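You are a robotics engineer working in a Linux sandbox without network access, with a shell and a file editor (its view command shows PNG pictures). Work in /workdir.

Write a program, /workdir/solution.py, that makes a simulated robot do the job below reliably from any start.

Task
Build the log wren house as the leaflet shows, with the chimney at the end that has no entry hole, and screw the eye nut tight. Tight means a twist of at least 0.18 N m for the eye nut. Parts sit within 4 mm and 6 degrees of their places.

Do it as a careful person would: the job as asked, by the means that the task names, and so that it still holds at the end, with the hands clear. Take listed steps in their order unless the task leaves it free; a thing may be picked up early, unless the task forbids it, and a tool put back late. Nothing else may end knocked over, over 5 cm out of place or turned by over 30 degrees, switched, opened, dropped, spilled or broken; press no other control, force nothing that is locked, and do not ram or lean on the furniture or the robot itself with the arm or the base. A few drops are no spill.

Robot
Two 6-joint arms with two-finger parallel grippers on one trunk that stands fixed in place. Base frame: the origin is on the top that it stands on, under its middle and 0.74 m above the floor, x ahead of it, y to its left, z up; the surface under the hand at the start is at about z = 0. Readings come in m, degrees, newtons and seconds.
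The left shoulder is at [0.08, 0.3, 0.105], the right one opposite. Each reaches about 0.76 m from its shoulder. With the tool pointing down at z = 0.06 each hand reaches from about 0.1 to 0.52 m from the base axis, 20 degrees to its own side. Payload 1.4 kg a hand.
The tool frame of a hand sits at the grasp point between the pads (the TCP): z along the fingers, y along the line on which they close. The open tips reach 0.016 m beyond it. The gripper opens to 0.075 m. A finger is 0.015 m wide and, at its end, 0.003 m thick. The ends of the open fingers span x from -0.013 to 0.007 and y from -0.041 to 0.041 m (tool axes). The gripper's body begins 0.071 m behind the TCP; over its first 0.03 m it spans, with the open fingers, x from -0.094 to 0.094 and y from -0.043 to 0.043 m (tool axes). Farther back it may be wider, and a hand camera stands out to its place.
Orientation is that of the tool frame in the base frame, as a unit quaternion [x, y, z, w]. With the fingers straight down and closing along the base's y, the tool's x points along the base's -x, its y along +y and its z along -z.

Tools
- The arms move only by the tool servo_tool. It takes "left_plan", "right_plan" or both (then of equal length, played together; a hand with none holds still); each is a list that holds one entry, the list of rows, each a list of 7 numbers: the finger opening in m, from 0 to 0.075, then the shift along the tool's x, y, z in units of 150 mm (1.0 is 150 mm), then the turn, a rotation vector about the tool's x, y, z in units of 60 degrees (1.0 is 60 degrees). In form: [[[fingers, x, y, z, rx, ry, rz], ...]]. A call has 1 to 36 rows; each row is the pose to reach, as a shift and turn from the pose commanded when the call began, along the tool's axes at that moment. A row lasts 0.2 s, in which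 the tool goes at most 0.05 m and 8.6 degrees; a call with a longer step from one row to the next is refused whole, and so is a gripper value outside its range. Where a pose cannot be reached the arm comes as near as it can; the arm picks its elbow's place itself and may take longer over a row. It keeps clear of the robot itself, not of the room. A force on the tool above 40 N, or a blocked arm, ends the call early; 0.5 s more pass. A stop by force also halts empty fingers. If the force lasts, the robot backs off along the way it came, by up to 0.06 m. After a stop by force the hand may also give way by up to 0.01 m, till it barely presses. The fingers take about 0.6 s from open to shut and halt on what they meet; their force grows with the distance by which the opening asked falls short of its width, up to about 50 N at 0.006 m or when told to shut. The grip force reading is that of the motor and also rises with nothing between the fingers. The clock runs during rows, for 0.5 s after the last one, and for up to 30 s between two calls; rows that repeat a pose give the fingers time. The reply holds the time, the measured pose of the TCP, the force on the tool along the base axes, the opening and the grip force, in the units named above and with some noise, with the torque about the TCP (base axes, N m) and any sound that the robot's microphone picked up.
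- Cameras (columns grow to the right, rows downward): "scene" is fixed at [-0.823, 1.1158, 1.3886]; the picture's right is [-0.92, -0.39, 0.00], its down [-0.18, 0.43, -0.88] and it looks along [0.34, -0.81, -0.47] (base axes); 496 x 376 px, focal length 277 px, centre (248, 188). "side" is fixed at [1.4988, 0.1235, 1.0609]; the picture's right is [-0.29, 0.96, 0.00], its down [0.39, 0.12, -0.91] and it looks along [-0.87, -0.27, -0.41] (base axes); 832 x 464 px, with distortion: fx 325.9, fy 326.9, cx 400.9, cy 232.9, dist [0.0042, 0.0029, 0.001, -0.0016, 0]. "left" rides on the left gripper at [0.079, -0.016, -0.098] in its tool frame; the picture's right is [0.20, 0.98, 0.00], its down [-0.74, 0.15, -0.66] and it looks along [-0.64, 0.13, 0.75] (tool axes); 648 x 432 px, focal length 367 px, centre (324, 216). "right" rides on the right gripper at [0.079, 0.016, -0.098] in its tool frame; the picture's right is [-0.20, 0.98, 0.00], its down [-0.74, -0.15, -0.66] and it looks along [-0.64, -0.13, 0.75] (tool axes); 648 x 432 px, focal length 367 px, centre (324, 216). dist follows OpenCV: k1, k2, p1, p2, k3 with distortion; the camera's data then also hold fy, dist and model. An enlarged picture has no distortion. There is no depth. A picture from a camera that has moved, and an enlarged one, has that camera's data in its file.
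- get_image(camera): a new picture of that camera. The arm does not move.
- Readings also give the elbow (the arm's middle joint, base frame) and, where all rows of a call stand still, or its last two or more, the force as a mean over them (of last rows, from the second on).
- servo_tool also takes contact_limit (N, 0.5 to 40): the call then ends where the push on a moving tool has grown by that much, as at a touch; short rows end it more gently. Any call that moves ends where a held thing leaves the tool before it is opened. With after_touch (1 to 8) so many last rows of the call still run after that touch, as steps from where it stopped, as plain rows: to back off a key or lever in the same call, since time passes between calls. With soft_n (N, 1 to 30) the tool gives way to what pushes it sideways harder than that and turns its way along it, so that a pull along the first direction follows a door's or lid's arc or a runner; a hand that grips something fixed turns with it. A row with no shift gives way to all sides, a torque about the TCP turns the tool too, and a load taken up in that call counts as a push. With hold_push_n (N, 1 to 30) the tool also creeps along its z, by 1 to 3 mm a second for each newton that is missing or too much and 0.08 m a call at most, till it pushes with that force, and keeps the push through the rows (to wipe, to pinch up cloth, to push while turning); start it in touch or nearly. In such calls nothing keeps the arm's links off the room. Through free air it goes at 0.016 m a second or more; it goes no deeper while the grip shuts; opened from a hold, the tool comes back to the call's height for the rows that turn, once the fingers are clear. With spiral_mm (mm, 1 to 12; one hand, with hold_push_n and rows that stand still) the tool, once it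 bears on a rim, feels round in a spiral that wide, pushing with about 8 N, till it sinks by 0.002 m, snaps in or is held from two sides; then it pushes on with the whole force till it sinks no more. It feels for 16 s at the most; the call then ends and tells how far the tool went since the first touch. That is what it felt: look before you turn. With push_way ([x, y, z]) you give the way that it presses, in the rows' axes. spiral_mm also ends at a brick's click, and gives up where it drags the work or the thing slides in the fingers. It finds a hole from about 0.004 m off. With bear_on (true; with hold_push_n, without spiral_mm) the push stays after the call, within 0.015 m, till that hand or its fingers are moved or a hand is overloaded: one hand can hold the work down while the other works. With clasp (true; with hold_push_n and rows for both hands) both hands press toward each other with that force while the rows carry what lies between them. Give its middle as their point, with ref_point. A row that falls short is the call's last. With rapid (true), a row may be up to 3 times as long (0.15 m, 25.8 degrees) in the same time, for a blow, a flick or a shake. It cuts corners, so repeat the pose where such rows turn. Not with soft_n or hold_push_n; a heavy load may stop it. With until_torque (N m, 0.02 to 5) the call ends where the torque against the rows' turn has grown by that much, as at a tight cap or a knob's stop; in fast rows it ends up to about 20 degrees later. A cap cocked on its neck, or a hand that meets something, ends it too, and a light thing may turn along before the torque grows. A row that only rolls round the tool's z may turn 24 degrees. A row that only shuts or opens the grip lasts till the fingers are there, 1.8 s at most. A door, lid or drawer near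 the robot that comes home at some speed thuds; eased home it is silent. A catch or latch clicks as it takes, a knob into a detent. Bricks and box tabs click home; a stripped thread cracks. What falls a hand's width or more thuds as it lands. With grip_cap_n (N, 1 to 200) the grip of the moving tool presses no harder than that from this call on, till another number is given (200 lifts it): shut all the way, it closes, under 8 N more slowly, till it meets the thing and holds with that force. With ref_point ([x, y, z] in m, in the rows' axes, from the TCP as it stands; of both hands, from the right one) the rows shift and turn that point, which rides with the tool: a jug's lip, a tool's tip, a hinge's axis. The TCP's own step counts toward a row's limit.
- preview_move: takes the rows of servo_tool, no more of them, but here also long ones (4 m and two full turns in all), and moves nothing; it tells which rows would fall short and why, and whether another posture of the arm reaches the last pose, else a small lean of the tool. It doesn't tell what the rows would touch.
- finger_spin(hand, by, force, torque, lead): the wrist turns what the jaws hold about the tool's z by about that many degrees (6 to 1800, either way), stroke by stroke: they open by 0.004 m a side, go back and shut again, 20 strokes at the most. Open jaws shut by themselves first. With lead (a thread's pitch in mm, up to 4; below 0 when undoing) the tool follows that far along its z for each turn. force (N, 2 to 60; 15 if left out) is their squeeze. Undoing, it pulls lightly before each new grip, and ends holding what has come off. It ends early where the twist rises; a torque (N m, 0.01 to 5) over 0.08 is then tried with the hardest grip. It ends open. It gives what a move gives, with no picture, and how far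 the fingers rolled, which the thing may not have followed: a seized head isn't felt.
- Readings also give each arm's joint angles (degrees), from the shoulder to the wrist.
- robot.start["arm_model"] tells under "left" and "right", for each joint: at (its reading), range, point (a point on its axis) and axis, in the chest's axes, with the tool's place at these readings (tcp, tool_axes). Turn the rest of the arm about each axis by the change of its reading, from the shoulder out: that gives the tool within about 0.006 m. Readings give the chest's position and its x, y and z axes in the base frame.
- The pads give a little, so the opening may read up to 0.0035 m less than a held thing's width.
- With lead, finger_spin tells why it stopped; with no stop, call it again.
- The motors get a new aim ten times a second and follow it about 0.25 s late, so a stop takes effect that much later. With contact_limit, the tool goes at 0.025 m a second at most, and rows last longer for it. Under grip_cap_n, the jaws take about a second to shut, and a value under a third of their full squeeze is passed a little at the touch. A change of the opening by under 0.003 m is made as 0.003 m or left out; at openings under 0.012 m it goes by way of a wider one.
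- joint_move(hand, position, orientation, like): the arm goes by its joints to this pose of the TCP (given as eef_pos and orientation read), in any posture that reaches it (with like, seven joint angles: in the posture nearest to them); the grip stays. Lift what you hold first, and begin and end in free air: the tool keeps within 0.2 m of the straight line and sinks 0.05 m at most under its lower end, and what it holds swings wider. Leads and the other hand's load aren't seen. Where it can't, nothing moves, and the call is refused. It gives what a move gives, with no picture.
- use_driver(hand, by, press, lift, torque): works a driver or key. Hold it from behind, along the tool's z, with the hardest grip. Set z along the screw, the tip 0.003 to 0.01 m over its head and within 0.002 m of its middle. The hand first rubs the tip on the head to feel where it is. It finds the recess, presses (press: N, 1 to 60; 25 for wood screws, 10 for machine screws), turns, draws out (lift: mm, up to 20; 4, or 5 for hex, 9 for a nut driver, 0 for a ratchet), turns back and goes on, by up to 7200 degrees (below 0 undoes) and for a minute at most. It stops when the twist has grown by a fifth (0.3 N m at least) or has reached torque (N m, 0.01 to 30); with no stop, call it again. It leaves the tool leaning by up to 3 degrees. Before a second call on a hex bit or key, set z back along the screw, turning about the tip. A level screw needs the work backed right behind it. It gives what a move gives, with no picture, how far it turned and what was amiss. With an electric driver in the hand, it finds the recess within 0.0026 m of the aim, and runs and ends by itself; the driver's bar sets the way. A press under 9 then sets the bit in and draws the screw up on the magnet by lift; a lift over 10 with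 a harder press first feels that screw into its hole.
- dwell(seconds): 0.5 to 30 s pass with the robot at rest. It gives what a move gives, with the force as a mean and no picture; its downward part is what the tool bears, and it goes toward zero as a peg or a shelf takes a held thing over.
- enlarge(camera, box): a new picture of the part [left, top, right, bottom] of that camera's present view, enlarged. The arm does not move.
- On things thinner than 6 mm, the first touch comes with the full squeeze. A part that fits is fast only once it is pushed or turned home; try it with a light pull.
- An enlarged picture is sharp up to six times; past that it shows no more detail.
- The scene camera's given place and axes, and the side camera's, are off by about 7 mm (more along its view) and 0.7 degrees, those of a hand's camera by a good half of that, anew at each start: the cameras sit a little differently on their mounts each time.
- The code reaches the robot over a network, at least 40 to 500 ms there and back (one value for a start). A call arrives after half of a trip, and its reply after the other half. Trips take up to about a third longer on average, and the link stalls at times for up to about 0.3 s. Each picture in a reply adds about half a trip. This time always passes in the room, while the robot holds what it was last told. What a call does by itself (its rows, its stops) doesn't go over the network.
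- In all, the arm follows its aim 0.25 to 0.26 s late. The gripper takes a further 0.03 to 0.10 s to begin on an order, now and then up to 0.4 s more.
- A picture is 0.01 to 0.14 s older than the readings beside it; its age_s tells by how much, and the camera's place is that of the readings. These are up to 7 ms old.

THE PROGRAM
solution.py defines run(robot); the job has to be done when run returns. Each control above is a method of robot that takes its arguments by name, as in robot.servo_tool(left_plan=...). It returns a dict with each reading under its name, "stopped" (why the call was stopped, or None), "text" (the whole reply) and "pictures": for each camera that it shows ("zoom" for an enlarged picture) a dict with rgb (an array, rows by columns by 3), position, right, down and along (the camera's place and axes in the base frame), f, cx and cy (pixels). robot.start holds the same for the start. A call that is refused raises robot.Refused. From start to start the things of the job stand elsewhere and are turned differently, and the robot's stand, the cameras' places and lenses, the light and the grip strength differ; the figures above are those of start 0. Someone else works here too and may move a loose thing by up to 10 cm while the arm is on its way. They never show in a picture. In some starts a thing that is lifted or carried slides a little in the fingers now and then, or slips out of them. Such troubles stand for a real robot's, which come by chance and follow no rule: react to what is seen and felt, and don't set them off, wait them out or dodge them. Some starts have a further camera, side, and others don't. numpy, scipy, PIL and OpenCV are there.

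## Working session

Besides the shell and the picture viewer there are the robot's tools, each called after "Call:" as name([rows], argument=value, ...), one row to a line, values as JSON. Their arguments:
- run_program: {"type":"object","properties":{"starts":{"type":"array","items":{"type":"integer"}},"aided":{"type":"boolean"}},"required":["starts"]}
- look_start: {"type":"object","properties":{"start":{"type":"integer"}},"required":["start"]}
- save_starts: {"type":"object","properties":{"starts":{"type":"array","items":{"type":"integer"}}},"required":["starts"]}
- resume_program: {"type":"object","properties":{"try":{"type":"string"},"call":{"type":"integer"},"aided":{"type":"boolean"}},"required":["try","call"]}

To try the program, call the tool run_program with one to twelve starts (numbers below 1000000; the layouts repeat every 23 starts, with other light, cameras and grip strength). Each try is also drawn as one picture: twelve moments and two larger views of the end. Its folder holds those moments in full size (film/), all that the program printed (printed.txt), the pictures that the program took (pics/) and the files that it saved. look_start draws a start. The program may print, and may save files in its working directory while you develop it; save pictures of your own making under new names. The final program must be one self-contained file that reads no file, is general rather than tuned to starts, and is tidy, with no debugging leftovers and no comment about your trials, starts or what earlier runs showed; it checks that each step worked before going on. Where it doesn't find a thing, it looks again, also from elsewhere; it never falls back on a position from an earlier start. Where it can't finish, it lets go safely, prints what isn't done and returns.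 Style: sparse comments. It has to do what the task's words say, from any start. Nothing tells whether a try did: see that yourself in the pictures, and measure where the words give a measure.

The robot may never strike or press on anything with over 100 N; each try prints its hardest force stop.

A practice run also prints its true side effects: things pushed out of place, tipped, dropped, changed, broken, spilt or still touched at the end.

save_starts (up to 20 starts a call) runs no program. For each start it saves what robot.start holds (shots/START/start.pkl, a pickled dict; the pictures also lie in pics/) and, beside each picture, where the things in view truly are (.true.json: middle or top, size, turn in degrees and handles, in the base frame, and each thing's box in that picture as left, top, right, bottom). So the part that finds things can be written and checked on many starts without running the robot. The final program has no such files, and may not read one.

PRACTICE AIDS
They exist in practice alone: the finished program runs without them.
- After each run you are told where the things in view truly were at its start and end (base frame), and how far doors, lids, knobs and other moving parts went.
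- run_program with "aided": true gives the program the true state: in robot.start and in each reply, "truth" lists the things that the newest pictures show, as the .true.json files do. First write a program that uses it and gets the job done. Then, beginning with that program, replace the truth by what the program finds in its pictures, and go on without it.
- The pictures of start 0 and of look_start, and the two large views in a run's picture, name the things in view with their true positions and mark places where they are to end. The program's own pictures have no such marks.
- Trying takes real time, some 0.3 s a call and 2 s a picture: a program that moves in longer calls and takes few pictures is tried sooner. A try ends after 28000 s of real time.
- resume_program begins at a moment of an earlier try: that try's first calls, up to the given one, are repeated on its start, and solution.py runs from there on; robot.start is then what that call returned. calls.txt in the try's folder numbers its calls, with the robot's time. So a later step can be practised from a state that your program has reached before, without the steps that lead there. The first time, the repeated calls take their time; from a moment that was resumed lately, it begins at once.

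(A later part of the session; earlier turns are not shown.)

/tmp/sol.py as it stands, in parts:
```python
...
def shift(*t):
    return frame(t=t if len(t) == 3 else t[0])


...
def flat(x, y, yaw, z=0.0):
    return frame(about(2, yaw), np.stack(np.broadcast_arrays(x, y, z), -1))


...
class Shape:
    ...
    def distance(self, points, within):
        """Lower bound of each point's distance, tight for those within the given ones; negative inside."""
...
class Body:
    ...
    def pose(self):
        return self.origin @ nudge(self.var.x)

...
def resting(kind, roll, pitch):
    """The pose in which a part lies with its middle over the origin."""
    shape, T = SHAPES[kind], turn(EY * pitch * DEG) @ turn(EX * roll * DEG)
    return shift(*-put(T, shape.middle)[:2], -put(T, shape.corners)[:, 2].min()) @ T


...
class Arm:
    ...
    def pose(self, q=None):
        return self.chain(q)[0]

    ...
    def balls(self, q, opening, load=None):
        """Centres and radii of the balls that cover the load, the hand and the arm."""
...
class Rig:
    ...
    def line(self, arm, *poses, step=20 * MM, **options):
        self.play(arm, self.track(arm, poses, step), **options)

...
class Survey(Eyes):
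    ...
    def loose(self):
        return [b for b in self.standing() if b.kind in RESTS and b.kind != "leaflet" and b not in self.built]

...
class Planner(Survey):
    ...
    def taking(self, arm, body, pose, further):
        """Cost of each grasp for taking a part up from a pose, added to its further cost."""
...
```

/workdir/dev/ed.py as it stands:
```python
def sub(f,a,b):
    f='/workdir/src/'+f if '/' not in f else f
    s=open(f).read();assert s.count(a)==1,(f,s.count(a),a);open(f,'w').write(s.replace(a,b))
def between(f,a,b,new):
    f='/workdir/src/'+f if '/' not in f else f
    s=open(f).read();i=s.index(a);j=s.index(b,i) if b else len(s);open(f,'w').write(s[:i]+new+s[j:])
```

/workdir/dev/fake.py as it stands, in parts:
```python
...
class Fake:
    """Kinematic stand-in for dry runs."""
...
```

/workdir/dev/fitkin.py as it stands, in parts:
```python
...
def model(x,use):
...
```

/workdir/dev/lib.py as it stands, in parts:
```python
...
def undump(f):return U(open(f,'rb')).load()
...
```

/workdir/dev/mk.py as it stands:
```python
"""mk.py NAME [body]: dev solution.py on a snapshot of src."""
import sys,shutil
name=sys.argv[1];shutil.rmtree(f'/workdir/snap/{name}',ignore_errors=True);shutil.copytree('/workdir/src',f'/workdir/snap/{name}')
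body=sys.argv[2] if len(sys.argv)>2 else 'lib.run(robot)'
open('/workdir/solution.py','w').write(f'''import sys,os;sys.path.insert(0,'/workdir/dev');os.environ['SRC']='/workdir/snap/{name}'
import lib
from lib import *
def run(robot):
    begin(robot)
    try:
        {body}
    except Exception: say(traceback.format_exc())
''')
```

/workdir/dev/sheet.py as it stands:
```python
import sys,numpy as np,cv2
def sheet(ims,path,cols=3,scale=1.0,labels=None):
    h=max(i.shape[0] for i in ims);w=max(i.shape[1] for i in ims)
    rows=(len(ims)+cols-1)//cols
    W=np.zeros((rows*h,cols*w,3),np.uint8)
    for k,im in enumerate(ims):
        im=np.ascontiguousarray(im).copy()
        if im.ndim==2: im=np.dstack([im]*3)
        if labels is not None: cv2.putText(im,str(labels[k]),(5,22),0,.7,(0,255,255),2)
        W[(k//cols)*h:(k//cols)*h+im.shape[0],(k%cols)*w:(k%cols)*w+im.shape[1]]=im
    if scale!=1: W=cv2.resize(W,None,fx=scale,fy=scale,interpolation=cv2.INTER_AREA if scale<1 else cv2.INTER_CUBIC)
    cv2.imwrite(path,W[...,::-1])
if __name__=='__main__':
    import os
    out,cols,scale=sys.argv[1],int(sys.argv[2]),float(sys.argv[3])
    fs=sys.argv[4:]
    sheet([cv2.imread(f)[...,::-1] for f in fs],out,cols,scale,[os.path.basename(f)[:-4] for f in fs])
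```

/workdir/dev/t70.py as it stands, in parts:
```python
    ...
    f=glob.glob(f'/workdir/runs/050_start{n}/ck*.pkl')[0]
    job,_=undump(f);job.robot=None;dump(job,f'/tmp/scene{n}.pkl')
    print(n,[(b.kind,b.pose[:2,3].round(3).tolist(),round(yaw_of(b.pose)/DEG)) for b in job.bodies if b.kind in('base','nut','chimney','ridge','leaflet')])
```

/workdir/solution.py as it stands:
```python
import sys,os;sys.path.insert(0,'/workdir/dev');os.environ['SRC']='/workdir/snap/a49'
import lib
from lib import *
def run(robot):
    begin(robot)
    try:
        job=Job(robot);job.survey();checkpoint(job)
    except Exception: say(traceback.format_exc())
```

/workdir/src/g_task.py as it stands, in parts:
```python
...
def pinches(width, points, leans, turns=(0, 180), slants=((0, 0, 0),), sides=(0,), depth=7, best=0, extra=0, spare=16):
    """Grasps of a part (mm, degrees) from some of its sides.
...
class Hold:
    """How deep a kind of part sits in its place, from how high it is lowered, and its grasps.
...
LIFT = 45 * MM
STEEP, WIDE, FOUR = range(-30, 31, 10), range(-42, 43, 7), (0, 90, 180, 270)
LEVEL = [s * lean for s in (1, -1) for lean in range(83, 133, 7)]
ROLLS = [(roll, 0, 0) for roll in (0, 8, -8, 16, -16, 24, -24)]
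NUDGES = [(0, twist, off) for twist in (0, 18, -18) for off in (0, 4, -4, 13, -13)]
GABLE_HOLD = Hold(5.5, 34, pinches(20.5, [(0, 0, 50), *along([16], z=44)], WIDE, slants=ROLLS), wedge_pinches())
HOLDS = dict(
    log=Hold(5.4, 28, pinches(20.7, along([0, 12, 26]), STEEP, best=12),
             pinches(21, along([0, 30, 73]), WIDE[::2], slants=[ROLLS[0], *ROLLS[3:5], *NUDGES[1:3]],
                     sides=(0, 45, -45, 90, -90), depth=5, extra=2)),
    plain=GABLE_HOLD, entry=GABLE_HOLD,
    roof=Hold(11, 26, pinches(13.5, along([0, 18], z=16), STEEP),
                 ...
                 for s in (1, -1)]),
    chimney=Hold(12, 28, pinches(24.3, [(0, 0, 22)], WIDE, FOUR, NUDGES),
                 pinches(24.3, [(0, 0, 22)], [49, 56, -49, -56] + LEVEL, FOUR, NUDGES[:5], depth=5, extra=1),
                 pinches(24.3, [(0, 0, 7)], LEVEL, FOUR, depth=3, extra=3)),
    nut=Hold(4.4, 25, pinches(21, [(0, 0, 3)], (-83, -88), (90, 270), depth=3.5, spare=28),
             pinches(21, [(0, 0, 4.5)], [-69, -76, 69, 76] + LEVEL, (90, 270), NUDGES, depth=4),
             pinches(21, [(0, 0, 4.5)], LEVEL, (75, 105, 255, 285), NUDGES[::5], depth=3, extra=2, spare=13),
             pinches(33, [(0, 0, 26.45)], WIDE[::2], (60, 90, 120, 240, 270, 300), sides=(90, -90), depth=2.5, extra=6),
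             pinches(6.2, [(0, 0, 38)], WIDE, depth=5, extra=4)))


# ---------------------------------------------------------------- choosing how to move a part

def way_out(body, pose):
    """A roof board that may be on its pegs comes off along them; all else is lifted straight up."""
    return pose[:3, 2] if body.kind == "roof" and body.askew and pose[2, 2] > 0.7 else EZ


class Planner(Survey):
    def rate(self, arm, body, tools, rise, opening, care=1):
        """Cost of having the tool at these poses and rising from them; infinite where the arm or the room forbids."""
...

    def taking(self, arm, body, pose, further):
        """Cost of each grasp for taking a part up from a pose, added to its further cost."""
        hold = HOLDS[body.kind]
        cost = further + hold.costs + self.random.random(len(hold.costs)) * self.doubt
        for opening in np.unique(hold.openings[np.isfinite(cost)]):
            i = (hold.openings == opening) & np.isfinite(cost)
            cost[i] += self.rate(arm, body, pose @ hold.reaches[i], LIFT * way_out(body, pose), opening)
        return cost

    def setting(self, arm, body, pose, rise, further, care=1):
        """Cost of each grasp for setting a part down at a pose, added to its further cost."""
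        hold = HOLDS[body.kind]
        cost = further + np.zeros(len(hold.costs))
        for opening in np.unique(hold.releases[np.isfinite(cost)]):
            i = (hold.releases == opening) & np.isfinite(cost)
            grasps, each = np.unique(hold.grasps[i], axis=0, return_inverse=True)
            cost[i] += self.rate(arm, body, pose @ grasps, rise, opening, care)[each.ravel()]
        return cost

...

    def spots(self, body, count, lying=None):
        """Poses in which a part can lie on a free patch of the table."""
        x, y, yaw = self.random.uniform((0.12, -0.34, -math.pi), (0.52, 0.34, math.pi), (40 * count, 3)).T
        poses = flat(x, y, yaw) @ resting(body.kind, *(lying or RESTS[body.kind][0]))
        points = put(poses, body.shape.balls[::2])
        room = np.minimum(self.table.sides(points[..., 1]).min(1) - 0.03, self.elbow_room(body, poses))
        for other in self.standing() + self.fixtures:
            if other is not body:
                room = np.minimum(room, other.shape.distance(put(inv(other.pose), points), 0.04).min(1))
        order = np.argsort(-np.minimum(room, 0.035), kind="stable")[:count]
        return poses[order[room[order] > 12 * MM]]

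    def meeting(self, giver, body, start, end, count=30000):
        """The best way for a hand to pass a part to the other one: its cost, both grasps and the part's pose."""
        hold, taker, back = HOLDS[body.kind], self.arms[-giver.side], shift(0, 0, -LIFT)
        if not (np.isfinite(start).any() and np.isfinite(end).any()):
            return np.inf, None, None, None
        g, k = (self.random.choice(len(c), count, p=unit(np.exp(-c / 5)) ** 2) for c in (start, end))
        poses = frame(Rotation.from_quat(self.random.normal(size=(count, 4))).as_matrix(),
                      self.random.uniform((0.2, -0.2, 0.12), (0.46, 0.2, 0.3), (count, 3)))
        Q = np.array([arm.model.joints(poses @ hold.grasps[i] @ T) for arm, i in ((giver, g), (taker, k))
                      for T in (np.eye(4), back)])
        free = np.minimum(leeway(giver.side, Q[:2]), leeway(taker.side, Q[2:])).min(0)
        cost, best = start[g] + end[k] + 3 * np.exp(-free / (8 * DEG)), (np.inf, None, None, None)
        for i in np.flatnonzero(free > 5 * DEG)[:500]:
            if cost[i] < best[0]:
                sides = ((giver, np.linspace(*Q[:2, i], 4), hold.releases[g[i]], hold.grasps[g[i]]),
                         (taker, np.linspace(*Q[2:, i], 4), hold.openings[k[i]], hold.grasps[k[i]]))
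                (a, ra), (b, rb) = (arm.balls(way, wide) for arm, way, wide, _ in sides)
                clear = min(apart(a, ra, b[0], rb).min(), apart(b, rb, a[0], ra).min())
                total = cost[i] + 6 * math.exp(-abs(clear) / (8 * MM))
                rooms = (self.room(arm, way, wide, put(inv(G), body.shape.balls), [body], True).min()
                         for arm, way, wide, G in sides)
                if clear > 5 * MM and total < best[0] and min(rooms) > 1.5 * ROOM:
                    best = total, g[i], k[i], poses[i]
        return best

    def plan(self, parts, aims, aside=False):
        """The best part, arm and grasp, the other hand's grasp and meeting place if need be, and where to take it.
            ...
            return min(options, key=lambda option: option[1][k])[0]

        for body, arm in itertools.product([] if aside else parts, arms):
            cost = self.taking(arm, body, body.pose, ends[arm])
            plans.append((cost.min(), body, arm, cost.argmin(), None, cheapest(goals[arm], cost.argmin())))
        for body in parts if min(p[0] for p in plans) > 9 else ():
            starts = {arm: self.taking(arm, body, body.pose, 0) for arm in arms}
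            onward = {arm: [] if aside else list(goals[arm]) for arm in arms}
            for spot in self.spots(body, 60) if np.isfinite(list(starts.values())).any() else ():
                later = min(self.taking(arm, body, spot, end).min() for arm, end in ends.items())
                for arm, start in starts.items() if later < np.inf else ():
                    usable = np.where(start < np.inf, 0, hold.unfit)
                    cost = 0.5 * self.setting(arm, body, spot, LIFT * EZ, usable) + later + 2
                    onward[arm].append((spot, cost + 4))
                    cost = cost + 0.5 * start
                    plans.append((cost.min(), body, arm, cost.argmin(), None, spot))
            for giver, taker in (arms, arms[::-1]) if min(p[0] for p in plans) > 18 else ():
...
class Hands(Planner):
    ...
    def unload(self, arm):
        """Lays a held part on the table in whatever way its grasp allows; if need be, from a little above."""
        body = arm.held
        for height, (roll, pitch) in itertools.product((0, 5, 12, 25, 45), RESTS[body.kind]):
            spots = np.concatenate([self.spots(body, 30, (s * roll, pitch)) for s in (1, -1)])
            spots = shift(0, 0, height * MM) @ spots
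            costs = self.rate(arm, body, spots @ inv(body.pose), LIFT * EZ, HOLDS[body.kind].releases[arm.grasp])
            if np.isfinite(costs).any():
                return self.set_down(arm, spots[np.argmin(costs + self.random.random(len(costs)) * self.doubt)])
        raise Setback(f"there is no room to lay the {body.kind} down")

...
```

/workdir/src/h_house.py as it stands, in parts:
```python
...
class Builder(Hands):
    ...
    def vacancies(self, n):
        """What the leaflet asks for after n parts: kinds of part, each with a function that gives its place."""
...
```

View /workdir/v/a.png

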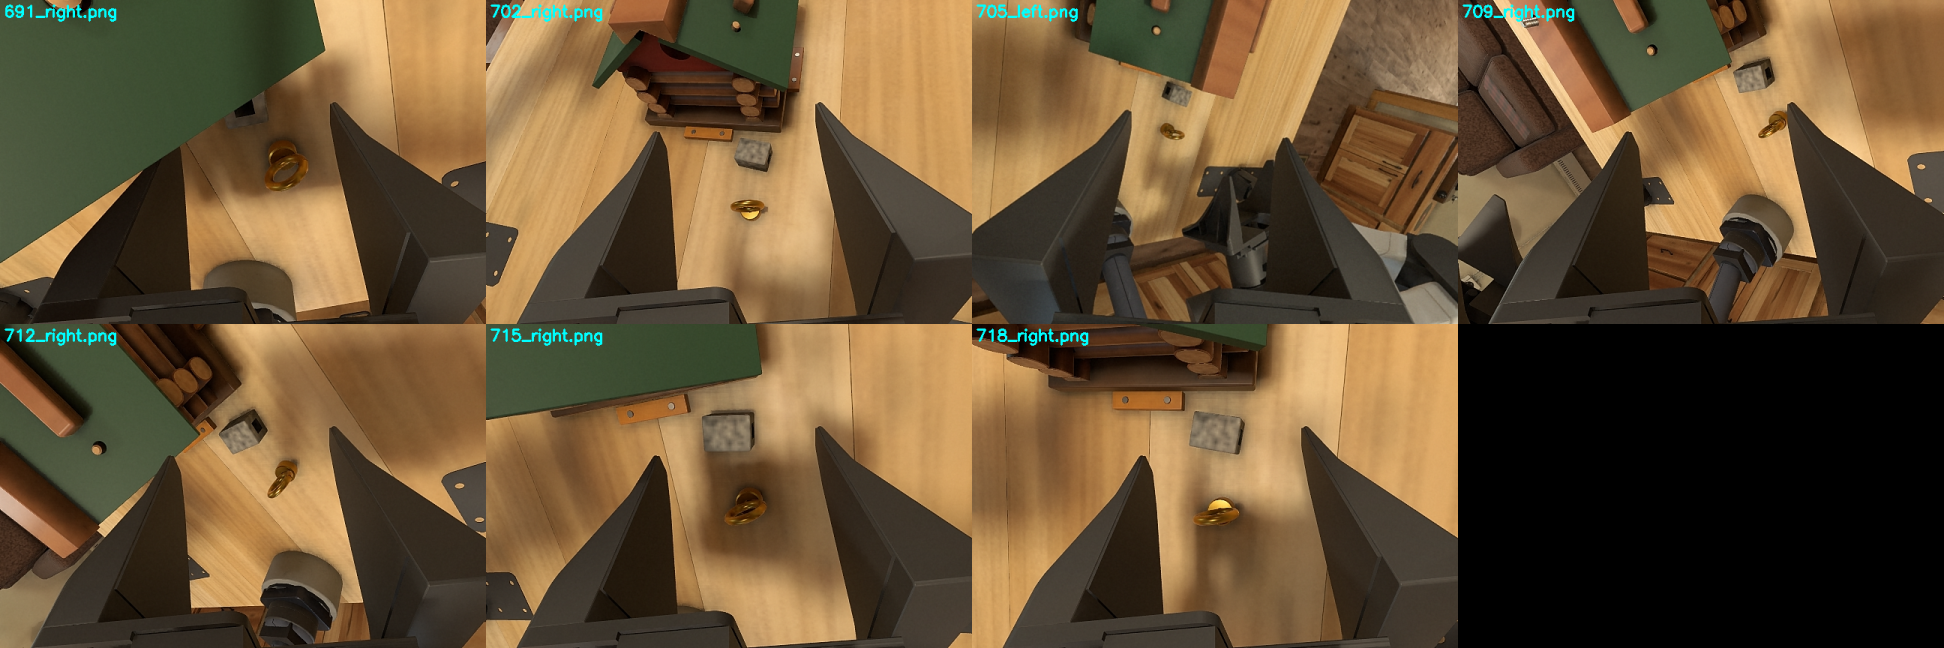

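```bash
cd /workdir/dev && cat > t71.py <<'E'
"""t71.py scene kind rest [step]: map of the share of yaws at which a small part can be taken, house finished."""
from lib import *
from fake import Fake
import lib
n,kind,r=int(sys.argv[1]),sys.argv[2],int(sys.argv[3]);rest=RESTS[kind][r]
job=undump(f'/tmp/scene{n}.pkl');job.robot=Fake();job.doubt=float(os.environ.get('DOUBT',5));lib.note=lambda *a:None
job.random=type('R',(),{'random':staticmethod(lambda n:np.zeros(n))})()
upto=dict(chimney=17,nut=18)[kind]
while len(job.built)<upto:
    k,aim=job.vacancies(len(job.built))[0];b=next(b for b in job.loose() if b.kind==k);b.set(aim());job.built.append(b)
body=next(b for b in job.loose() if b.kind==kind)
job.bodies=[b for b in job.bodies if b is body or b not in job.loose()]
cx,cy=job.base.pose[:2,3];print('base',cx,cy,kind,rest,len(HOLDS[kind].costs))
xs=eval(os.environ.get('XS','np.r_[-.02,.02,.05,.08,.1,.12,.15,.18,.2,.22,.26,.3,.38,.45,.47,.5,.55]'));ys=eval(os.environ.get('YS','np.r_[0,.03,.06,.09,.12,.14,.17,.2,.25,.3,.36]'))
rng=np.random.default_rng(0);t0=time.time();tot=[]
print('      '+' '.join(f'{y*100:3.0f}' for y in ys))
for x in xs:
    row=[]
    for y in ys:
        ok=[]
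        for yaw in (np.arange(4)+rng.random())*(2*math.pi if kind=='nut' else math.pi)/4:
            T=flat(x,y,yaw)@resting(kind,*rest);T[:2,3]+=(x,y)-put(T,body.shape.middle)[:2];body.set(T)
            pts=put(T,body.shape.points)
            if min(o.shape.distance(put(inv(o.pose),pts),.01).min() for o in job.bodies+job.fixtures if o is not body)<0 or np.hypot(x-.06,y-.3)<.07:continue
            ok.append(any(np.isfinite(job.taking(a,body,T,0)).any() for a in job.arms.values()))
        row.append('  .' if not ok else '  +' if all(ok) else f'{sum(ok)}/{len(ok)}');tot+=ok
    print(f'{x*100:5.0f} '+' '.join(row),flush=True)
print(np.mean(tot),time.time()-t0)
E
(python t71.py 4 nut 0 > /tmp/m1; python t71.py 4 nut 1 >>/tmp/m1) & (python t71.py 4 chimney 1 > /tmp/m2;python t71.py 4 chimney 0 >> /tmp/m2); wait; paste -d'|' <(awk '{printf "%-55s\n",$0}' /tmp/m1) /tmp/m2
```

```text
base 0.3354330425737065 -0.023623242380837826 nut (103, 0) 906|base 0.3354330425737065 -0.023623242380837826 chimney (90, 0) 1244
        0   3   6   9  12  14  17  20  25  30  36      |        0   3   6   9  12  14  17  20  25  30  36
   -2   .   .   .   +   +   +   +   + 2/4 0/4 2/4      |   -2   .   .   .   +   +   +   +   + 3/4 1/4 2/4
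    2   .   .   .   +   +   +   +   .   .   .   .      |    2   .   .   . 3/4 3/4 3/4 3/4 0/1   .   .   .
    5   .   . 0/2   +   +   +   +   .   .   .   .      |    5   .   . 2/4   + 3/4 3/4 3/4   .   .   .   .
    8 2/3 3/4   +   +   +   +   +   .   .   .   .      |    8 2/4 3/4   +   +   +   +   +   .   .   .   .
   10   +   +   +   +   +   +   +   .   .   .   .      |   10   +   +   +   +   +   +   +   .   .   .   .
   12   +   +   +   +   +   +   +   +   .   .   .      |   12   +   +   +   +   +   +   +   +   .   .   .
   15   +   +   +   +   +   +   +   + 2/4 2/4   +      |   15   +   +   +   +   +   +   +   + 2/4 1/4 3/4
   18   +   +   +   +   +   +   +   +   +   +   +      |   18   +   +   +   +   +   +   +   +   +   +   +
   20   +   +   +   +   +   +   +   +   +   +   +      |   20   +   +   +   +   +   +   +   +   +   +   +
   22   +   +   +   +   +   +   +   +   +   +   +      |   22 0/1 3/4 3/4   +   +   +   +   +   +   +   +
   26   .   .   . 3/4   +   +   +   +   +   +   +      |   26   .   .   .   +   +   +   +   +   +   +   +
   30   .   .   .   .   +   +   +   +   +   +   +      |   30   .   .   . 1/2   +   +   +   +   +   +   +
   38   .   .   . 2/3   +   +   +   +   +   +   +      |   38   .   .   . 1/4   +   +   +   +   +   +   +
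   45 0/1 2/4   +   +   +   +   +   +   +   +   +      |   45 0/1 2/4 1/4 2/4   +   +   +   +   +   +   +
   47 2/4   +   +   +   +   +   +   +   +   +   +      |   47 1/4 2/4 2/4 3/4   +   +   +   +   +   +   +
   50 2/4 2/4   +   +   +   +   +   +   +   +   +      |   50 1/4 2/4 3/4 3/4   +   +   +   +   +   +   +
   55   + 2/4 3/4   +   +   +   +   +   +   +   +      |   55 3/4 3/4 3/4 3/4   +   +   + 3/4   +   +   +
0.948892674616695 174.2727086544037                    |0.8991596638655462 80.55794262886047
base 0.3354330425737065 -0.023623242380837826 nut (0, 0) 906|base 0.3354330425737065 -0.023623242380837826 chimney (0, 0) 1244
        0   3   6   9  12  14  17  20  25  30  36      |        0   3   6   9  12  14  17  20  25  30  36
   -2   .   .   .   +   +   +   +   + 2/4 0/4 0/4      |   -2   .   .   .   +   +   +   +   +   + 0/4   +
    2   .   .   . 2/4   +   +   +   .   .   .   .      |    2   .   .   .   +   +   +   +   +   .   .   .
    5   .   .   +   +   +   +   +   .   .   .   .      |    5   .   .   +   +   +   +   +   .   .   .   .
    8 0/4   +   +   +   +   +   +   .   .   .   .      |    8   +   +   +   +   +   +   +   .   .   .   .
   10   +   +   +   +   +   +   +   .   .   .   .      |   10   +   +   +   +   +   +   +   .   .   .   .
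   12   +   +   +   +   +   +   +   + 0/4   . 0/4      |   12   +   +   +   +   +   +   +   +   .   .   .
   15   +   +   +   +   +   +   +   + 0/4 0/4   +      |   15   +   +   +   +   +   +   +   +   + 2/4   +
   18   +   +   +   +   +   +   +   +   +   +   +      |   18   +   +   +   +   +   +   +   +   +   +   +
   20   +   +   +   +   +   +   +   +   +   +   +      |   20   +   +   +   +   +   +   +   +   +   +   +
   22   + 2/4   +   +   +   +   +   +   +   +   +      |   22   +   +   +   +   +   +   +   +   +   +   +
   26   .   .   .   +   +   +   +   +   +   +   +      |   26   .   .   .   +   +   +   +   +   +   +   +
   30   .   .   .   +   +   +   +   +   +   +   +      |   30   .   .   .   +   +   +   +   +   +   +   +
   38   .   .   . 2/4   +   +   +   +   +   +   +      |   38   .   .   .   +   +   +   +   +   +   +   +
   45 0/4 0/4 2/4   +   +   +   +   +   +   +   +      |   45 0/2   + 2/4   +   +   +   +   +   +   +   +
   47   + 2/4 2/4   +   +   +   +   +   +   +   +      |   47 2/4   +   +   +   +   +   +   +   +   +   +
   50   +   +   +   +   +   +   +   +   +   +   +      |   50   +   +   +   +   +   +   +   +   +   +   +
   55   + 2/4   +   +   +   +   +   +   +   +   +      |   55   +   +   +   +   +   +   +   +   +   +   +
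0.9150326797385621 50.672770977020264                  |0.98 311.833687543869
```

```bash
cd /workdir && python dev/mk.py a50 && cd dev && cat > t72.py <<'E'
from lib import *
from fake import Fake
import lib
for n in range(23):
    job=undump(f'/tmp/scene{n}.pkl');job.robot=Fake();job.doubt=0;lib.note=lambda *a:None
    out=[]
    room={b:SHAPES['site'].distance(put(inv(job.base.pose)@b.pose,b.shape.balls),.1).min() for b in job.loose()}
    while len(job.built)<19:
        k,aim=job.vacancies(len(job.built))[0];b=next(b for b in job.loose() if b.kind==k)
        if k!='log':
            c=np.concatenate([job.taking(a,b,b.pose,0) for a in job.arms.values()])
            if room[b]<.06:out.append(f'{k} {room[b]*1e3:.0f}mm c={c.min():.1f} n={np.isfinite(c).sum()}')
        b.set(aim());job.built.append(b)
    print(n,' | '.join(out),flush=True)
E
python t72.py > /tmp/t72.txt 2>&1 &
sleep 1
```

```text
(no output)
```

Call:
run_program(starts=[21])

```text
start 21: the program ran to its end; ended at 1495 s after 770 calls; force stops 0; side effects: none; picture: runs/051_start21/film.png
truly, at the start (base frame, m): notched log middle [0.162, 0.105, 0.011], turned -128.0 degrees; notched log middle [0.264, 0.172, 0.011], turned -98.0 degrees; notched log middle [0.318, 0.161, 0.011], turned -95.0 degrees; notched log middle [0.368, 0.17, 0.011], turned -92.0 degrees; notched log middle [0.169, -0.233, 0.011], turned -77.0 degrees; notched log middle [0.436, 0.218, 0.011], turned -89.0 degrees; notched log middle [0.491, 0.197, 0.011], turned -89.0 degrees; notched log middle [0.267, -0.228, 0.011], turned -105.0 degrees; notched log middle [0.536, -0.267, 0.011], turned 20.0 degrees; notched log middle [0.333, -0.226, 0.011], turned -88.0 degrees; notched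 log middle [0.381, -0.207, 0.011], turned -87.0 degrees; notched log middle [0.43, -0.223, 0.011], turned -90.0 degrees; entry gable middle [0.535, 0.166, 0.035], turned 93.0 degrees; plain gable middle [0.527, -0.083, 0.035], turned 112.0 degrees; roof board middle [0.315, 0.333, 0.011], turned -87.0 degrees; roof board middle [0.336, -0.383, 0.011], turned -94.0 degrees
truly, at the end (base frame, m): notched log middle [0.28, -0.023, 0.027], turned -91.0 degrees; notched log middle [0.336, 0.03, 0.039], turned -1.0 degrees; notched log middle [0.337, 0.029, 0.062], turned -2.0 degrees; notched log middle [0.39, -0.027, 0.05], turned -91.0 degrees; notched log middle [0.391, -0.027, 0.073], turned -92.0 degrees; notched log middle [0.336, 0.03, 0.084], turned -1.0 degrees; notched log middle [0.333, -0.08, 0.085], turned -1.0 degrees; notched log middle [0.39, -0.027, 0.027], turned -91.0 degrees; notched log middle [0.281, -0.024, 0.073], turned 88.0 degrees; notched log middle [0.334, -0.08, 0.039], turned 179.0 degrees; notched log middle [0.28, -0.024, 0.05], turned -91.0 degrees; notched log middle [0.334, -0.081, 0.062], turned -2.0 degrees; entry gable middle [0.279, -0.024, 0.119], turned 89.0 degrees; plain gable middle [0.389, -0.025, 0.119], turned 89.0 degrees; roof board middle [0.335, 0.031, 0.128], turned -91.0 degrees; roof board middle [0.334, -0.08, 0.128], turned -91.0 degrees
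The house is built and the eye nut is tight.
```

```bash
cd /workdir; cat /tmp/t72.txt; grep -n -E "PLAN|DETOUR|SETBACK|LOST|FOUND|RELAY|grip|OUT" runs/051_start21/log.txt | tail -32 | cut -c1-230
```

```text
0 
1 plain 15mm c=0.8 n=107 | nut 43mm c=3.4 n=54
2 nut 18mm c=4.9 n=37
3 plain 9mm c=0.9 n=55 | nut 59mm c=3.5 n=114
4 plain 49mm c=1.3 n=182 | chimney 46mm c=0.1 n=222
5 plain 51mm c=1.3 n=199 | chimney 28mm c=0.3 n=174 | nut 9mm c=7.5 n=10
6 plain 38mm c=1.2 n=122 | nut 24mm c=5.2 n=50
7 nut 23mm c=7.0 n=19
8 plain 27mm c=1.4 n=76 | chimney 12mm c=2.1 n=37
9 plain 22mm c=1.1 n=118
10 plain 50mm c=1.1 n=177 | chimney 19mm c=1.0 n=90 | nut 32mm c=3.9 n=113
11 plain 12mm c=0.5 n=168
12 plain 13mm c=1.0 n=117 | chimney 31mm c=1.1 n=123
13 chimney 30mm c=2.0 n=57
14 nut 27mm c=4.9 n=31
15 plain 8mm c=1.0 n=68 | chimney 56mm c=0.4 n=204
16 plain 9mm c=1.1 n=67 | chimney 36mm c=0.2 n=139
17 nut 53mm c=8.2 n=9
18 plain 29mm c=1.1 n=96 | chimney 43mm c=0.2 n=140 | nut 38mm c=4.3 n=63
19 chimney 14mm c=1.4 n=81
20 plain 43mm c=1.3 n=196 | chimney 32mm c=0.9 n=59
21 plain 60mm c=2.0 n=167 | chimney 13mm c=5.4 n=25
22 plain 14mm c=1.1 n=94 | nut 53mm c=5.0 n=58
239:[241 452s] PLAN 7 log [0.32 0.16 0.01] left [11.  0.  7.] lean 0.00 roll 0.00 [333.52  30.25  62.52] [-40.12  30.94  77.92  72.15  -2.53 -44.24]
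241:[248 464s] grip log 19.90 [ 0.49 -0.75  0.78]
260:[273 499s] PLAN 8 log [ 0.54 -0.27  0.01] right [-12.23   0.     7.07] lean 10.00 roll 0.00 [280.59 -24.45  74.  ] [ 51.32  15.48  95.33  60.69   6.92 -33.56]
262:[280 514s] grip log 19.90 [-0.11 -0.85  0.76]
278:[299 546s] PLAN 9 log [ 0.17 -0.23  0.01] right [-25.77  -0.     7.07] lean 10.00 roll 0.00 [390.92 -23.64  74.  ] [ 43.49  41.22  56.78  74.41   7.84 -41.35]
280:[307 562s] grip log 20.10 [-0.83 -0.27  0.68]
300:[324 592s] PLAN 10 log [0.44 0.22 0.01] left [12.23 -0.    7.07] lean 10.00 roll 0.00 [336.08  29.85  85.48] [-42.94  23.56  82.53  67.47   4.47 -46.18]
302:[327 600s] LOST log [437.8  217.16  10.67]
303:[327 600s] SETBACK Setback('a part is not where it was') 
309:[334 613s] FOUND log False [401.56 163.59  10.61] [  0.02  -0.02 -88.23]
312:[334 613s] PLAN 10 log [0.4  0.16 0.01] left [-12.23   0.     7.07] lean 10.00 roll 0.00 [336.08  29.85  85.48] [-42.94  23.56  82.53  67.47   4.47 -46.18]
314:[343 633s] grip log 19.90 [-0.24 -0.58  0.4 ]
330:[361 662s] PLAN 11 log [0.49 0.2  0.01] left [14.63 -0.    6.56] lean 30.00 roll 0.00 [336.13 -80.61  85.48] [-59.36  33.    70.19  61.59  23.48 -59.65]
332:[369 678s] grip log 20.10 [0.89 0.09 0.23]
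352:[388 719s] PLAN 12 plain [ 0.53 -0.08 -0.  ] left [-19.94   0.    49.87] lean 42.00 roll 0.00 [390.25 -25.06  85.48] [-33.31  20.89  82.33  50.48 -36.18  44.9 ]
354:[396 741s] grip plain 20.10 [-0.07  0.15 -0.01]
372:[414 764s] PLAN 13 entry [ 0.54  0.17 -0.  ] left [ 3.94 -0.   55.87] lean 42.00 roll 0.00 [281.36 -28.04  85.48] [-46.72   3.51 103.17  40.2  -29.38  31.39]
374:[422 777s] grip entry 20.10 [-0.49 -0.53 -0.58]
394:[443 808s] PLAN 14 roof [ 0.34 -0.38  0.  ] right [ 1.  0. 23.] lean 0.00 roll 0.00 [335.14 -75.67 120.18] [19.44 10.9  96.59 59.11 33.34 27.51]
396:[450 822s] grip roof 13.10 [0.41 0.33 0.22]
426:[473 867s] PLAN 15 roof [ 0.31  0.33 -0.  ] left [ 1.  0. 23.] lean 0.00 roll 0.00 [335.33  24.93 119.98] [-26.15  15.32  91.73  56.67 -33.69 -33.23]
428:[480 880s] grip roof 13.10 [0.16 0.04 0.88]
450:[500 912s] PLAN 16 ridge [ 0.56 -0.39 -0.  ] right [-3.2   0.   18.31] lean 35.00 roll 0.00 [335.68 -24.7  150.62] [ 51.82   9.7   85.88  60.3  -26.23  50.67]
452:[507 925s] grip ridge 41.40 [ 0.51 -0.3   0.9 ]
468:[526 954s] DETOUR 17 chimney [ 0.22 -0.08  0.  ] right [ 0.    1.85 28.83] lean 7.00 roll -2.16 [ 284.99 -304.09    0.  ] [ -3.7   10.4  117.45  59.27   0.71  10.98]
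470:[533 983s] grip chimney 24.30 [0.27 0.4  0.27]
481:[544 1007s] PLAN 17 chimney [ 0.28 -0.3   0.  ] right [-0.   -3.2  28.31] lean 35.00 roll 0.00 [393.66 -24.84 169.64] [ 45.32  20.35  65.82  67.61 -24.25  43.75]
483:[552 1019s] grip chimney 24.30 [-0.47  0.58  0.23]
500:[569 1042s] RELAY nut left [430.8  137.3  265.13] [-36.19 -43.23 -23.46] 0 [ -0.   -10.3    5.27]
501:[569 1042s] PLAN 18 nut [ 0.16 -0.09 -0.  ] left [-1.21  0.   46.97] lean 14.00 roll 0.00 [335.63 -25.51 175.6 ] [nan nan nan nan nan nan]
503:[578 1063s] grip nut 5.50 [ 0.67 -0.29 -0.07]
511:[591 1087s] grip nut 19.80 [-1.08 -2.05  0.25]
```

```bash
cd /workdir && cat dev/ed.py && grep -n "def resting" -A12 src/*.py && grep -n "def eye" -B2 -A8 src/c_vision.py && grep -n "^class Blockers" -A42 src/c_vision.py
```

```text
def sub(f,a,b):
    f='/workdir/src/'+f if '/' not in f else f
    s=open(f).read();assert s.count(a)==1,(f,s.count(a),a);open(f,'w').write(s.replace(a,b))
def between(f,a,b,new):
    f='/workdir/src/'+f if '/' not in f else f
    s=open(f).read();i=s.index(a);j=s.index(b,i) if b else len(s);open(f,'w').write(s[:i]+new+s[j:])
src/d_detect.py:95:def resting(kind, roll, pitch):
src/d_detect.py-96-    """The pose in which a part lies with its middle over the origin."""
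src/d_detect.py-97-    shape, T = SHAPES[kind], turn(EY * pitch * DEG) @ turn(EX * roll * DEG)
src/d_detect.py-98-    return shift(*-put(T, shape.middle)[:2], -put(T, shape.corners)[:, 2].min()) @ T
src/d_detect.py-99-
src/d_detect.py-100-
src/d_detect.py-101-class Clues:
src/d_detect.py-102-    """Where some views show a colour that no known body accounts for."""
src/d_detect.py-103-
src/d_detect.py-104-    def __init__(self, views, table, bodies, colour):
src/d_detect.py-105-        self.views, self.colour, self.maps = views, colour, [table.shows(v, colour) for v in views]
src/d_detect.py-106-        self.explain(*bodies)
src/d_detect.py-107-
64-        return q - self.error(q - self.var.x[:6])
65-
66:    def eye(self):
67-        return self.camera @ nudge(self.var.x[18:])
68-
69-
70-class Stance:
71-    """One arm at rest at given readings."""
72-
73-    def __init__(self, model, q, opening, slack=0.1):
74-        self.model, self.q, self.opening = model, q, opening
196:class Blockers:
197-    """What may hide an edge in a view: the bodies, both hands and the other arm."""
198-
199-    def __init__(self, view, bodies):
200-        self.eye = view.camera()[0][:3, 3]
201-        solids = [(b.shape, b.state(view.stances)[0], -0.15 * MM) for b in bodies]
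202-        balls = [(0.06, 0.3 * side, z, 0.05) for side in (1, -1) for z in (0.04, 0.11)]
203-        for side, stance in view.stances.items():
204-            T, points, axes = stance.chain()
205-            solids.append((SHAPES["palm"], T, 0.0))
206-            if not any(isinstance(b, Finger) for b in bodies):
207-                solids += [(f.shape, f.state(view.stances)[0], 1.2 * MM) for f in (Finger(side, 1), Finger(side, -1))]
208-            balls += list(np.column_stack(arm_balls(side, T, points, axes))[-4 if side == view.side else 0:])
209-        self.centres, self.radii = np.array(balls)[:, :3], np.array(balls)[:, 3]
210-        solids.append((SHAPES["stand"], np.eye(4), 0.0))
211-        self.solids = [(shape, inv(T), grow) for shape, T, grow in solids]
212-
213-    def hide(self, points):
214-        ray = points - self.eye
215-        to_ball = self.centres - self.eye
216-        t = np.clip(ray @ to_ball.T / (ray * ray).sum(1, keepdims=True), 0, 1)
217-        out = (norm(t[..., None] * ray[:, None] - to_ball) < self.radii + 3 * MM).any(1)
218-        for shape, Ti, grow in self.solids:
219-            p, e = put(Ti, points), put(Ti, self.eye)
220-            near = np.flatnonzero(pierces(shape.bounds, p, e, max(grow, 0)) & ~out)
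221-            for planes in shape.planes:
222-                if len(near):
223-                    hit = pierces(planes, p[near], e, grow)
224-                    out[near[hit]] = True
225-                    near = near[~hit]
226-        return out
227-
228-
229-class Edges:
230-    """The visible edge points of one body in one view, and the picture's edges near them."""
231-
232-    def __init__(self, view, body, blockers, reach, limit=400):
233-        self.view, self.body = view, body
234-        shape, T, C = body.shape, body.state(view.stances)[0], view.camera()[0]
235-        sight = unit(put(inv(T), C[:3, 3]) - shape.points)
236-        i = np.flatnonzero(shape.outlined(sight))
237-        world = put(T, shape.points[i])
238-        uv, local = view.project(C, world)
```

```bash
cd /workdir/dev && python - <<'E'
from ed import *
between('g_task.py','    chimney=Hold(12, 28,','\n\n\n# ---------------------------------------------------------------- choosing',
'''    chimney=Hold(12, 28, pinches(24.3, [(0, 0, 22)], WIDE, FOUR, NUDGES),
                 pinches(24.3, [(0, 0, 22)], [49, 56, -49, -56] + LEVEL, FOUR, NUDGES[:5], depth=5, extra=1),
                 pinches(24.3, [(0, 0, 7)], LEVEL, FOUR, depth=3, extra=3),
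                 pinches(24.3, [(0, 0, 16.6)], [s * lean for s in (1, -1) for lean in range(30, 151, 12)], FOUR,
                         SLANTS, depth=4, extra=4),
                 pinches(33.3, [(0, 0, 16.6)], WIDEST, slants=SLANTS, sides=(90, -90), depth=4, extra=4)),
    nut=Hold(4.4, 25, pinches(21, [(0, 0, 3)], (-83, -88), (90, 270), depth=3.5, spare=28),
             pinches(21, [(0, 0, 4.5)], [-69, -76, 69, 76] + LEVEL, (90, 270), NUDGES, depth=4),
             pinches(21, [(0, 0, 4.5)], LEVEL, (75, 105, 255, 285), NUDGES[::5], depth=3, extra=2, spare=13),
             pinches(33, [(0, 0, 26.45)], WIDEST, [yaw + more for yaw in (90, 270) for more in range(-45, 46, 15)],
                     sides=(90, -90), depth=2.5, extra=6),
             pinches(43, [(0, 0, 21.5)], WIDEST, slants=[(roll, twist, 0) for roll in (13, -13) for twist in TWISTS],
                     sides=(90, -90), depth=5, extra=8),
             pinches(33, [(0, 0, 26.45)], WIDEST, (90, 270), SLANTS[:3], depth=4, extra=7),
             pinches(6.2, [(0, 0, 38)], WIDE, depth=5, extra=4),
             pinches(6.2, [(0, 0, 34)], WIDEST, slants=SLANTS, depth=7, extra=6)))''')
sub('g_task.py','''STEEP, WIDE, FOUR = range(-30, 31, 10), range(-42, 43, 7), (0, 90, 180, 270)
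''','''STEEP, WIDE, WIDEST = range(-30, 31, 10), range(-42, 43, 7), range(-60, 61, 12)
FOUR, TWISTS = (0, 90, 180, 270), (0, 18, -18)
''')
sub('g_task.py','''NUDGES = [(0, twist, off) for twist in (0, 18, -18) for off in (0, 4, -4, 13, -13)]
''','''NUDGES = [(0, twist, off) for twist in TWISTS for off in (0, 4, -4, 13, -13)]
SLANTS = [(roll, twist, 0) for roll in (0, 16, -16) for twist in TWISTS]
''')
E
(python t71.py 4 nut 0 > /tmp/m1; python t71.py 4 nut 1 >>/tmp/m1) 2>&1 | tail -3 &
sleep 0; cat > /tmp/sw.sh <<'E'
export XS='np.r_[.02,.05,.08,.095,.15,.215,.225,.3,.38,.445,.46,.48,.5,.55]' YS='np.r_[0,.03,.06,.09,.11,.25,.3]'
(python t71.py 4 nut 0 > /tmp/m1; python t71.py 4 nut 1 >>/tmp/m1) & (python t71.py 4 chimney 1 > /tmp/m2;python t71.py 4 chimney 0 >> /tmp/m2); wait; paste -d'|' <(awk '{printf "%-40s\n",substr($0,1,40)}' /tmp/m1) /tmp/m2
E
sleep 1; pkill -f t71.py; sleep 1; pkill -f t71.py; bash /tmp/sw.sh
```

```text
Terminated                 python t71.py 4 nut 0 > /tmp/m1
Terminated                 python t71.py 4 nut 1 >> /tmp/m1
base 0.3354330425737065 -0.0236232423808|base 0.3354330425737065 -0.023623242380837826 chimney (90, 0) 2432
        0   3   6   9  11  25  30       |        0   3   6   9  11  25  30
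    2   .   .   . 3/4   +   .   .       |    2   .   .   .   +   +   .   .
    5   .   . 2/3   +   +   .   .       |    5   .   .   +   +   +   .   .
    8 2/3   +   +   +   +   .   .       |    8   +   +   +   +   +   .   .
   10   +   +   +   +   +   .   .       |   10   +   +   +   +   +   .   .
   15   +   +   +   +   + 2/4 2/4       |   15   +   +   +   +   +   + 1/4
   22   +   +   +   +   +   +   +       |   22   +   +   +   +   +   +   +
   22   . 3/4 3/4   +   +   +   +       |   22   +   +   +   +   +   +   +
   30   .   .   . 0/1   +   +   +       |   30   .   .   . 1/2   +   +   +
   38   .   .   . 2/4 3/4   +   +       |   38   .   .   .   +   +   +   +
   44   . 1/4 3/4   +   +   +   +       |   44 0/1 1/4 3/4   +   +   +   +
   46 2/4 2/4   +   +   +   +   +       |   46 3/4 2/4   +   +   +   +   +
   48   + 2/4   +   +   +   +   +       |   48 3/4 3/4   +   +   +   +   +
   50   +   +   +   +   +   +   +       |   50   +   +   +   +   +   +   +
   55 3/4 3/4   +   +   +   +   +       |   55   +   +   +   +   +   +   +
0.9172185430463576 105.41826438903809   |0.9545454545454546 93.15603113174438
base 0.3354330425737065 -0.0236232423808|base 0.3354330425737065 -0.023623242380837826 chimney (0, 0) 2432
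        0   3   6   9  11  25  30       |        0   3   6   9  11  25  30
    2   .   .   .   +   +   .   .       |    2   .   .   .   +   +   .   .
    5   .   .   +   +   +   .   .       |    5   .   .   +   +   +   .   .
    8   +   +   +   +   +   .   .       |    8   +   +   +   +   +   .   .
   10   +   +   +   +   +   .   .       |   10   +   +   +   +   +   .   .
   15   +   +   +   +   +   + 2/4       |   15   +   +   +   +   +   +   +
   22   +   +   +   +   +   +   +       |   22   +   +   +   +   +   +   +
   22   +   +   +   +   +   +   +       |   22   +   +   +   +   +   +   +
   30   .   .   .   +   +   +   +       |   30   .   .   .   +   +   +   +
   38   .   .   .   +   +   +   +       |   38   .   .   .   +   +   +   +
   44   .   +   +   +   +   +   +       |   44   .   +   +   +   +   +   +
   46   +   +   +   +   +   +   +       |   46   +   +   +   +   +   +   +
   48   +   +   +   +   +   +   +       |   48   +   +   +   +   +   +   +
   50   +   +   +   +   +   +   +       |   50   +   +   +   +   +   +   +
   55   +   +   +   +   +   +   +       |   55   +   +   +   +   +   +   +
0.9935897435897436 83.5893063545227     |1.0 183.1481499671936
```

```bash
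cd /workdir/dev && python - <<'E'
from ed import *
sub('g_task.py','''            cost[i] += self.rate(arm, body, pose @ hold.reaches[i], LIFT * way_out(body, pose), opening)
        return cost
''','''            cost[i] += self.rate(arm, body, pose @ hold.reaches[i], LIFT * way_out(body, pose), opening)
        i, middle = np.isfinite(cost), put(pose, body.shape.middle)
        eyes = put(pose @ hold.reaches[i], arm.model.eye()[:3, 3]) + LIFT * way_out(body, pose)
        return cost + 3 * self.screened(eyes, middle) if False else cost
''') if False else None
between('g_task.py','    def taking(self','    def setting(self','''    def screened(self, eyes, point):
        """Tells for each place of a camera if the house comes between it and a point."""
        sights = point + np.linspace(0.2, 1, 12)[:, None, None] * (eyes - point)
        gaps = [b.shape.distance(put(inv(b.pose), sights), 6 * MM).min(0) for b in self.built[-6:]]
        return (np.array(gaps) < 6 * MM).any(0)

    def taking(self, arm, body, pose, further):
        """Cost of each grasp for taking a part up from a pose, added to its further cost."""
        hold, rise = HOLDS[body.kind], LIFT * way_out(body, pose)
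        cost = further + hold.costs + self.random.random(len(hold.costs)) * self.doubt
        for opening in np.unique(hold.openings[np.isfinite(cost)]):
            i = (hold.openings == opening) & np.isfinite(cost)
            cost[i] += self.rate(arm, body, pose @ hold.reaches[i], rise, opening)
        i = np.isfinite(cost)
        eyes = put(pose @ hold.reaches[i], arm.model.eye()[:3, 3]) + rise
        cost[i] += 3 * self.screened(eyes, put(pose, body.shape.middle))
        return cost

''')
between('g_task.py','    def spots(self','        points = put(poses, body.shape.balls[::2])','''    def spots(self, body, count, lying):
        """Poses in which a part can lie in a given way on a free patch of the table."""
        x, y, yaw = self.random.uniform((0.12, -0.34, -math.pi), (0.52, 0.34, math.pi), (40 * count, 3)).T
        poses = flat(x, y, yaw) @ lying
''')
sub('g_task.py','''            spots = np.concatenate([self.spots(body, 30, (s * roll, pitch)) for s in (1, -1)])
''','''            spots = np.concatenate([self.spots(body, 30, resting(body.kind, s * roll, pitch)) for s in (1, -1)])
''')
sub('g_task.py','''    def meeting(self''','''    def waysides(self, body):
        """Spots at which to put a part down on its way: lying in its usual way or, if that differs, as it does now."""
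        usual, present = resting(body.kind, *RESTS[body.kind][0]), shift(*-body.pose[:2, 3], 0) @ body.pose
        ways = [usual] if body.askew or usual[2, :3] @ present[2, :3] > 0.9 else [usual, present]
        return np.concatenate([self.spots(body, 60, lying) for lying in ways])

    def meeting(self''')
sub('g_task.py','for spot in self.spots(body, 60) if np','for spot in self.waysides(body) if np')
E
cat > t73.py <<'E'
"""t73.py scene kind rest: full plans for a small part at cramped places, house finished."""
from lib import *
from fake import Fake
import lib
n,kind,r=int(sys.argv[1]),sys.argv[2],int(sys.argv[3]);rest=RESTS[kind][r]
job=undump(f'/tmp/scene{n}.pkl');job.robot=Fake();costs=[];job.glance=lambda *a,**k:[]
lib.note=lambda what,*a:costs.append(a[1]) if a[0]=='cost' else None
upto=dict(chimney=17,nut=18)[kind]
while len(job.built)<upto:
    k,aim=job.vacancies(len(job.built))[0];b=next(b for b in job.loose() if b.kind==k);b.set(aim());job.built.append(b)
body=next(b for b in job.loose() if b.kind==kind)
job.bodies=[b for b in job.bodies if b is body or b not in job.loose()]
aims=[aim for k,aim in job.vacancies(upto) if k==kind]
rng=np.random.default_rng(0)
for x,y in eval(os.environ.get('P','[(.09,0),(.215,-.06),(.34,.1),(.47,0)]')):
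    for yaw in (np.arange(4)+rng.random())*(2*math.pi if kind=='nut' else math.pi)/4:
        T=flat(x,y,yaw)@resting(kind,*rest);body.set(T);line=[];job.doubt=0;t0=time.time()
        for _ in range(6):
            try:b,arm,k,meeting,goal=job.plan([body],aims)
            except NoWay:
                line.append('X' if any(np.isfinite(job.taking(a,body,body.pose,0)).any() for a in job.arms.values()) else 'x');job.doubt+=2.5;continue
            line.append(f'{costs[-1]:.0f}'+('R' if meeting else '')+('' if callable(goal) else 'd')+f'[{k}]')
            if callable(goal):break
            body.set(goal)
        print(kind,x,y,'%.0f'%(yaw/DEG),' '.join(line),f'({time.time()-t0:.0f}s)',flush=True)
E
python t73.py 4 nut 0 > /tmp/m1 2>&1 & python t73.py 4 chimney 1 > /tmp/m2 2>&1; wait; paste -d'|' <(awk '{printf "%-60s\n",$0}' /tmp/m1) /tmp/m2
```

```text
Still running in the background as job /tmp/bash_jobs.1000/f0d7d7f66d71 (pid 17621).
```

```bash
paste -d'|' <(awk '{printf "%-60s\n",$0}' /tmp/m1) /tmp/m2; ps aux --sort=-%cpu | head -5 | cut -c1-200
```

```text
nut 0.09 0 57 11d[1064] 4[2] (2s)                           |chimney 0.09 0 29 17R[2270] (15s)
nut 0.09 0 147 13d[508] 4[2] (2s)                           |chimney 0.09 0 74 X X X X X X (97s)
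nut 0.09 0 237 9d[109] 4[2] (3s)                            |chimney 0.09 0 119 X X X 21R[1238] (64s)
nut 0.09 0 327 9d[139] 4[2] (3s)                            |chimney 0.09 0 164 X 21Rd[2387] 2[585] (31s)
nut 0.215 -0.06 24 9d[154] 4[2] (3s)                        |chimney 0.215 -0.06 12 20R[923] (16s)
nut 0.215 -0.06 114 9d[169] 4[2] (3s)                       |chimney 0.215 -0.06 57 17R[1199] (14s)
nut 0.215 -0.06 204 10d[320] 4[2] (3s)                      |chimney 0.215 -0.06 102 19R[1514] (15s)
nut 0.215 -0.06 294 12d[324] 4[2] (3s)                      |chimney 0.215 -0.06 147 22Rd[2297] 2[15] (16s)
nut 0.34 0.1 4 9d[154] 4[2] (3s)                            |chimney 0.34 0.1 2 17R[925] (14s)
nut 0.34 0.1 94 x x 12d[727] 8[2] (5s)                      |chimney 0.34 0.1 47 X 23Rd[2297] 2[405] (33s)
nut 0.34 0.1 184 9d[304] 4[2] (2s)                          |chimney 0.34 0.1 92 X X 22Rd[2297] 4[405] (45s)
nut 0.34 0.1 274 x x 14d[660] 5[2] (5s)                     |chimney 0.34 0.1 137 X X X X X X (95s)
nut 0.47 0 1 10d[304] 4[2] (2s)                             |chimney 0.47 0 1 X 21R[1520] (30s)
nut 0.47 0 91 x x x x x x (5s)                              |chimney 0.47 0 46 X X X X X X (83s)
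nut 0.47 0 181 12d[667] 4[2] (2s)                           |chimney 0.47 0 91 x x 24Rd[2389] 5[2] (17s)
nut 0.47 0 271 x x x x x x (7s)                             |
USER       PID %CPU %MEM    VSZ   RSS TTY      STAT START   TIME COMMAND
root         1  0.3  0.3  67772 15568 ?        S<Ll Dec30   7:23 /process_api --firecracker-init --addr 0.0.0.0:2024 --max-ws-buffer-size 32768 --block-local-connections --log-vsock-port 5002 --contro
root     14128  0.2  0.0      0     0 ?        I    14:00   1:25 [kdamond.0]
```

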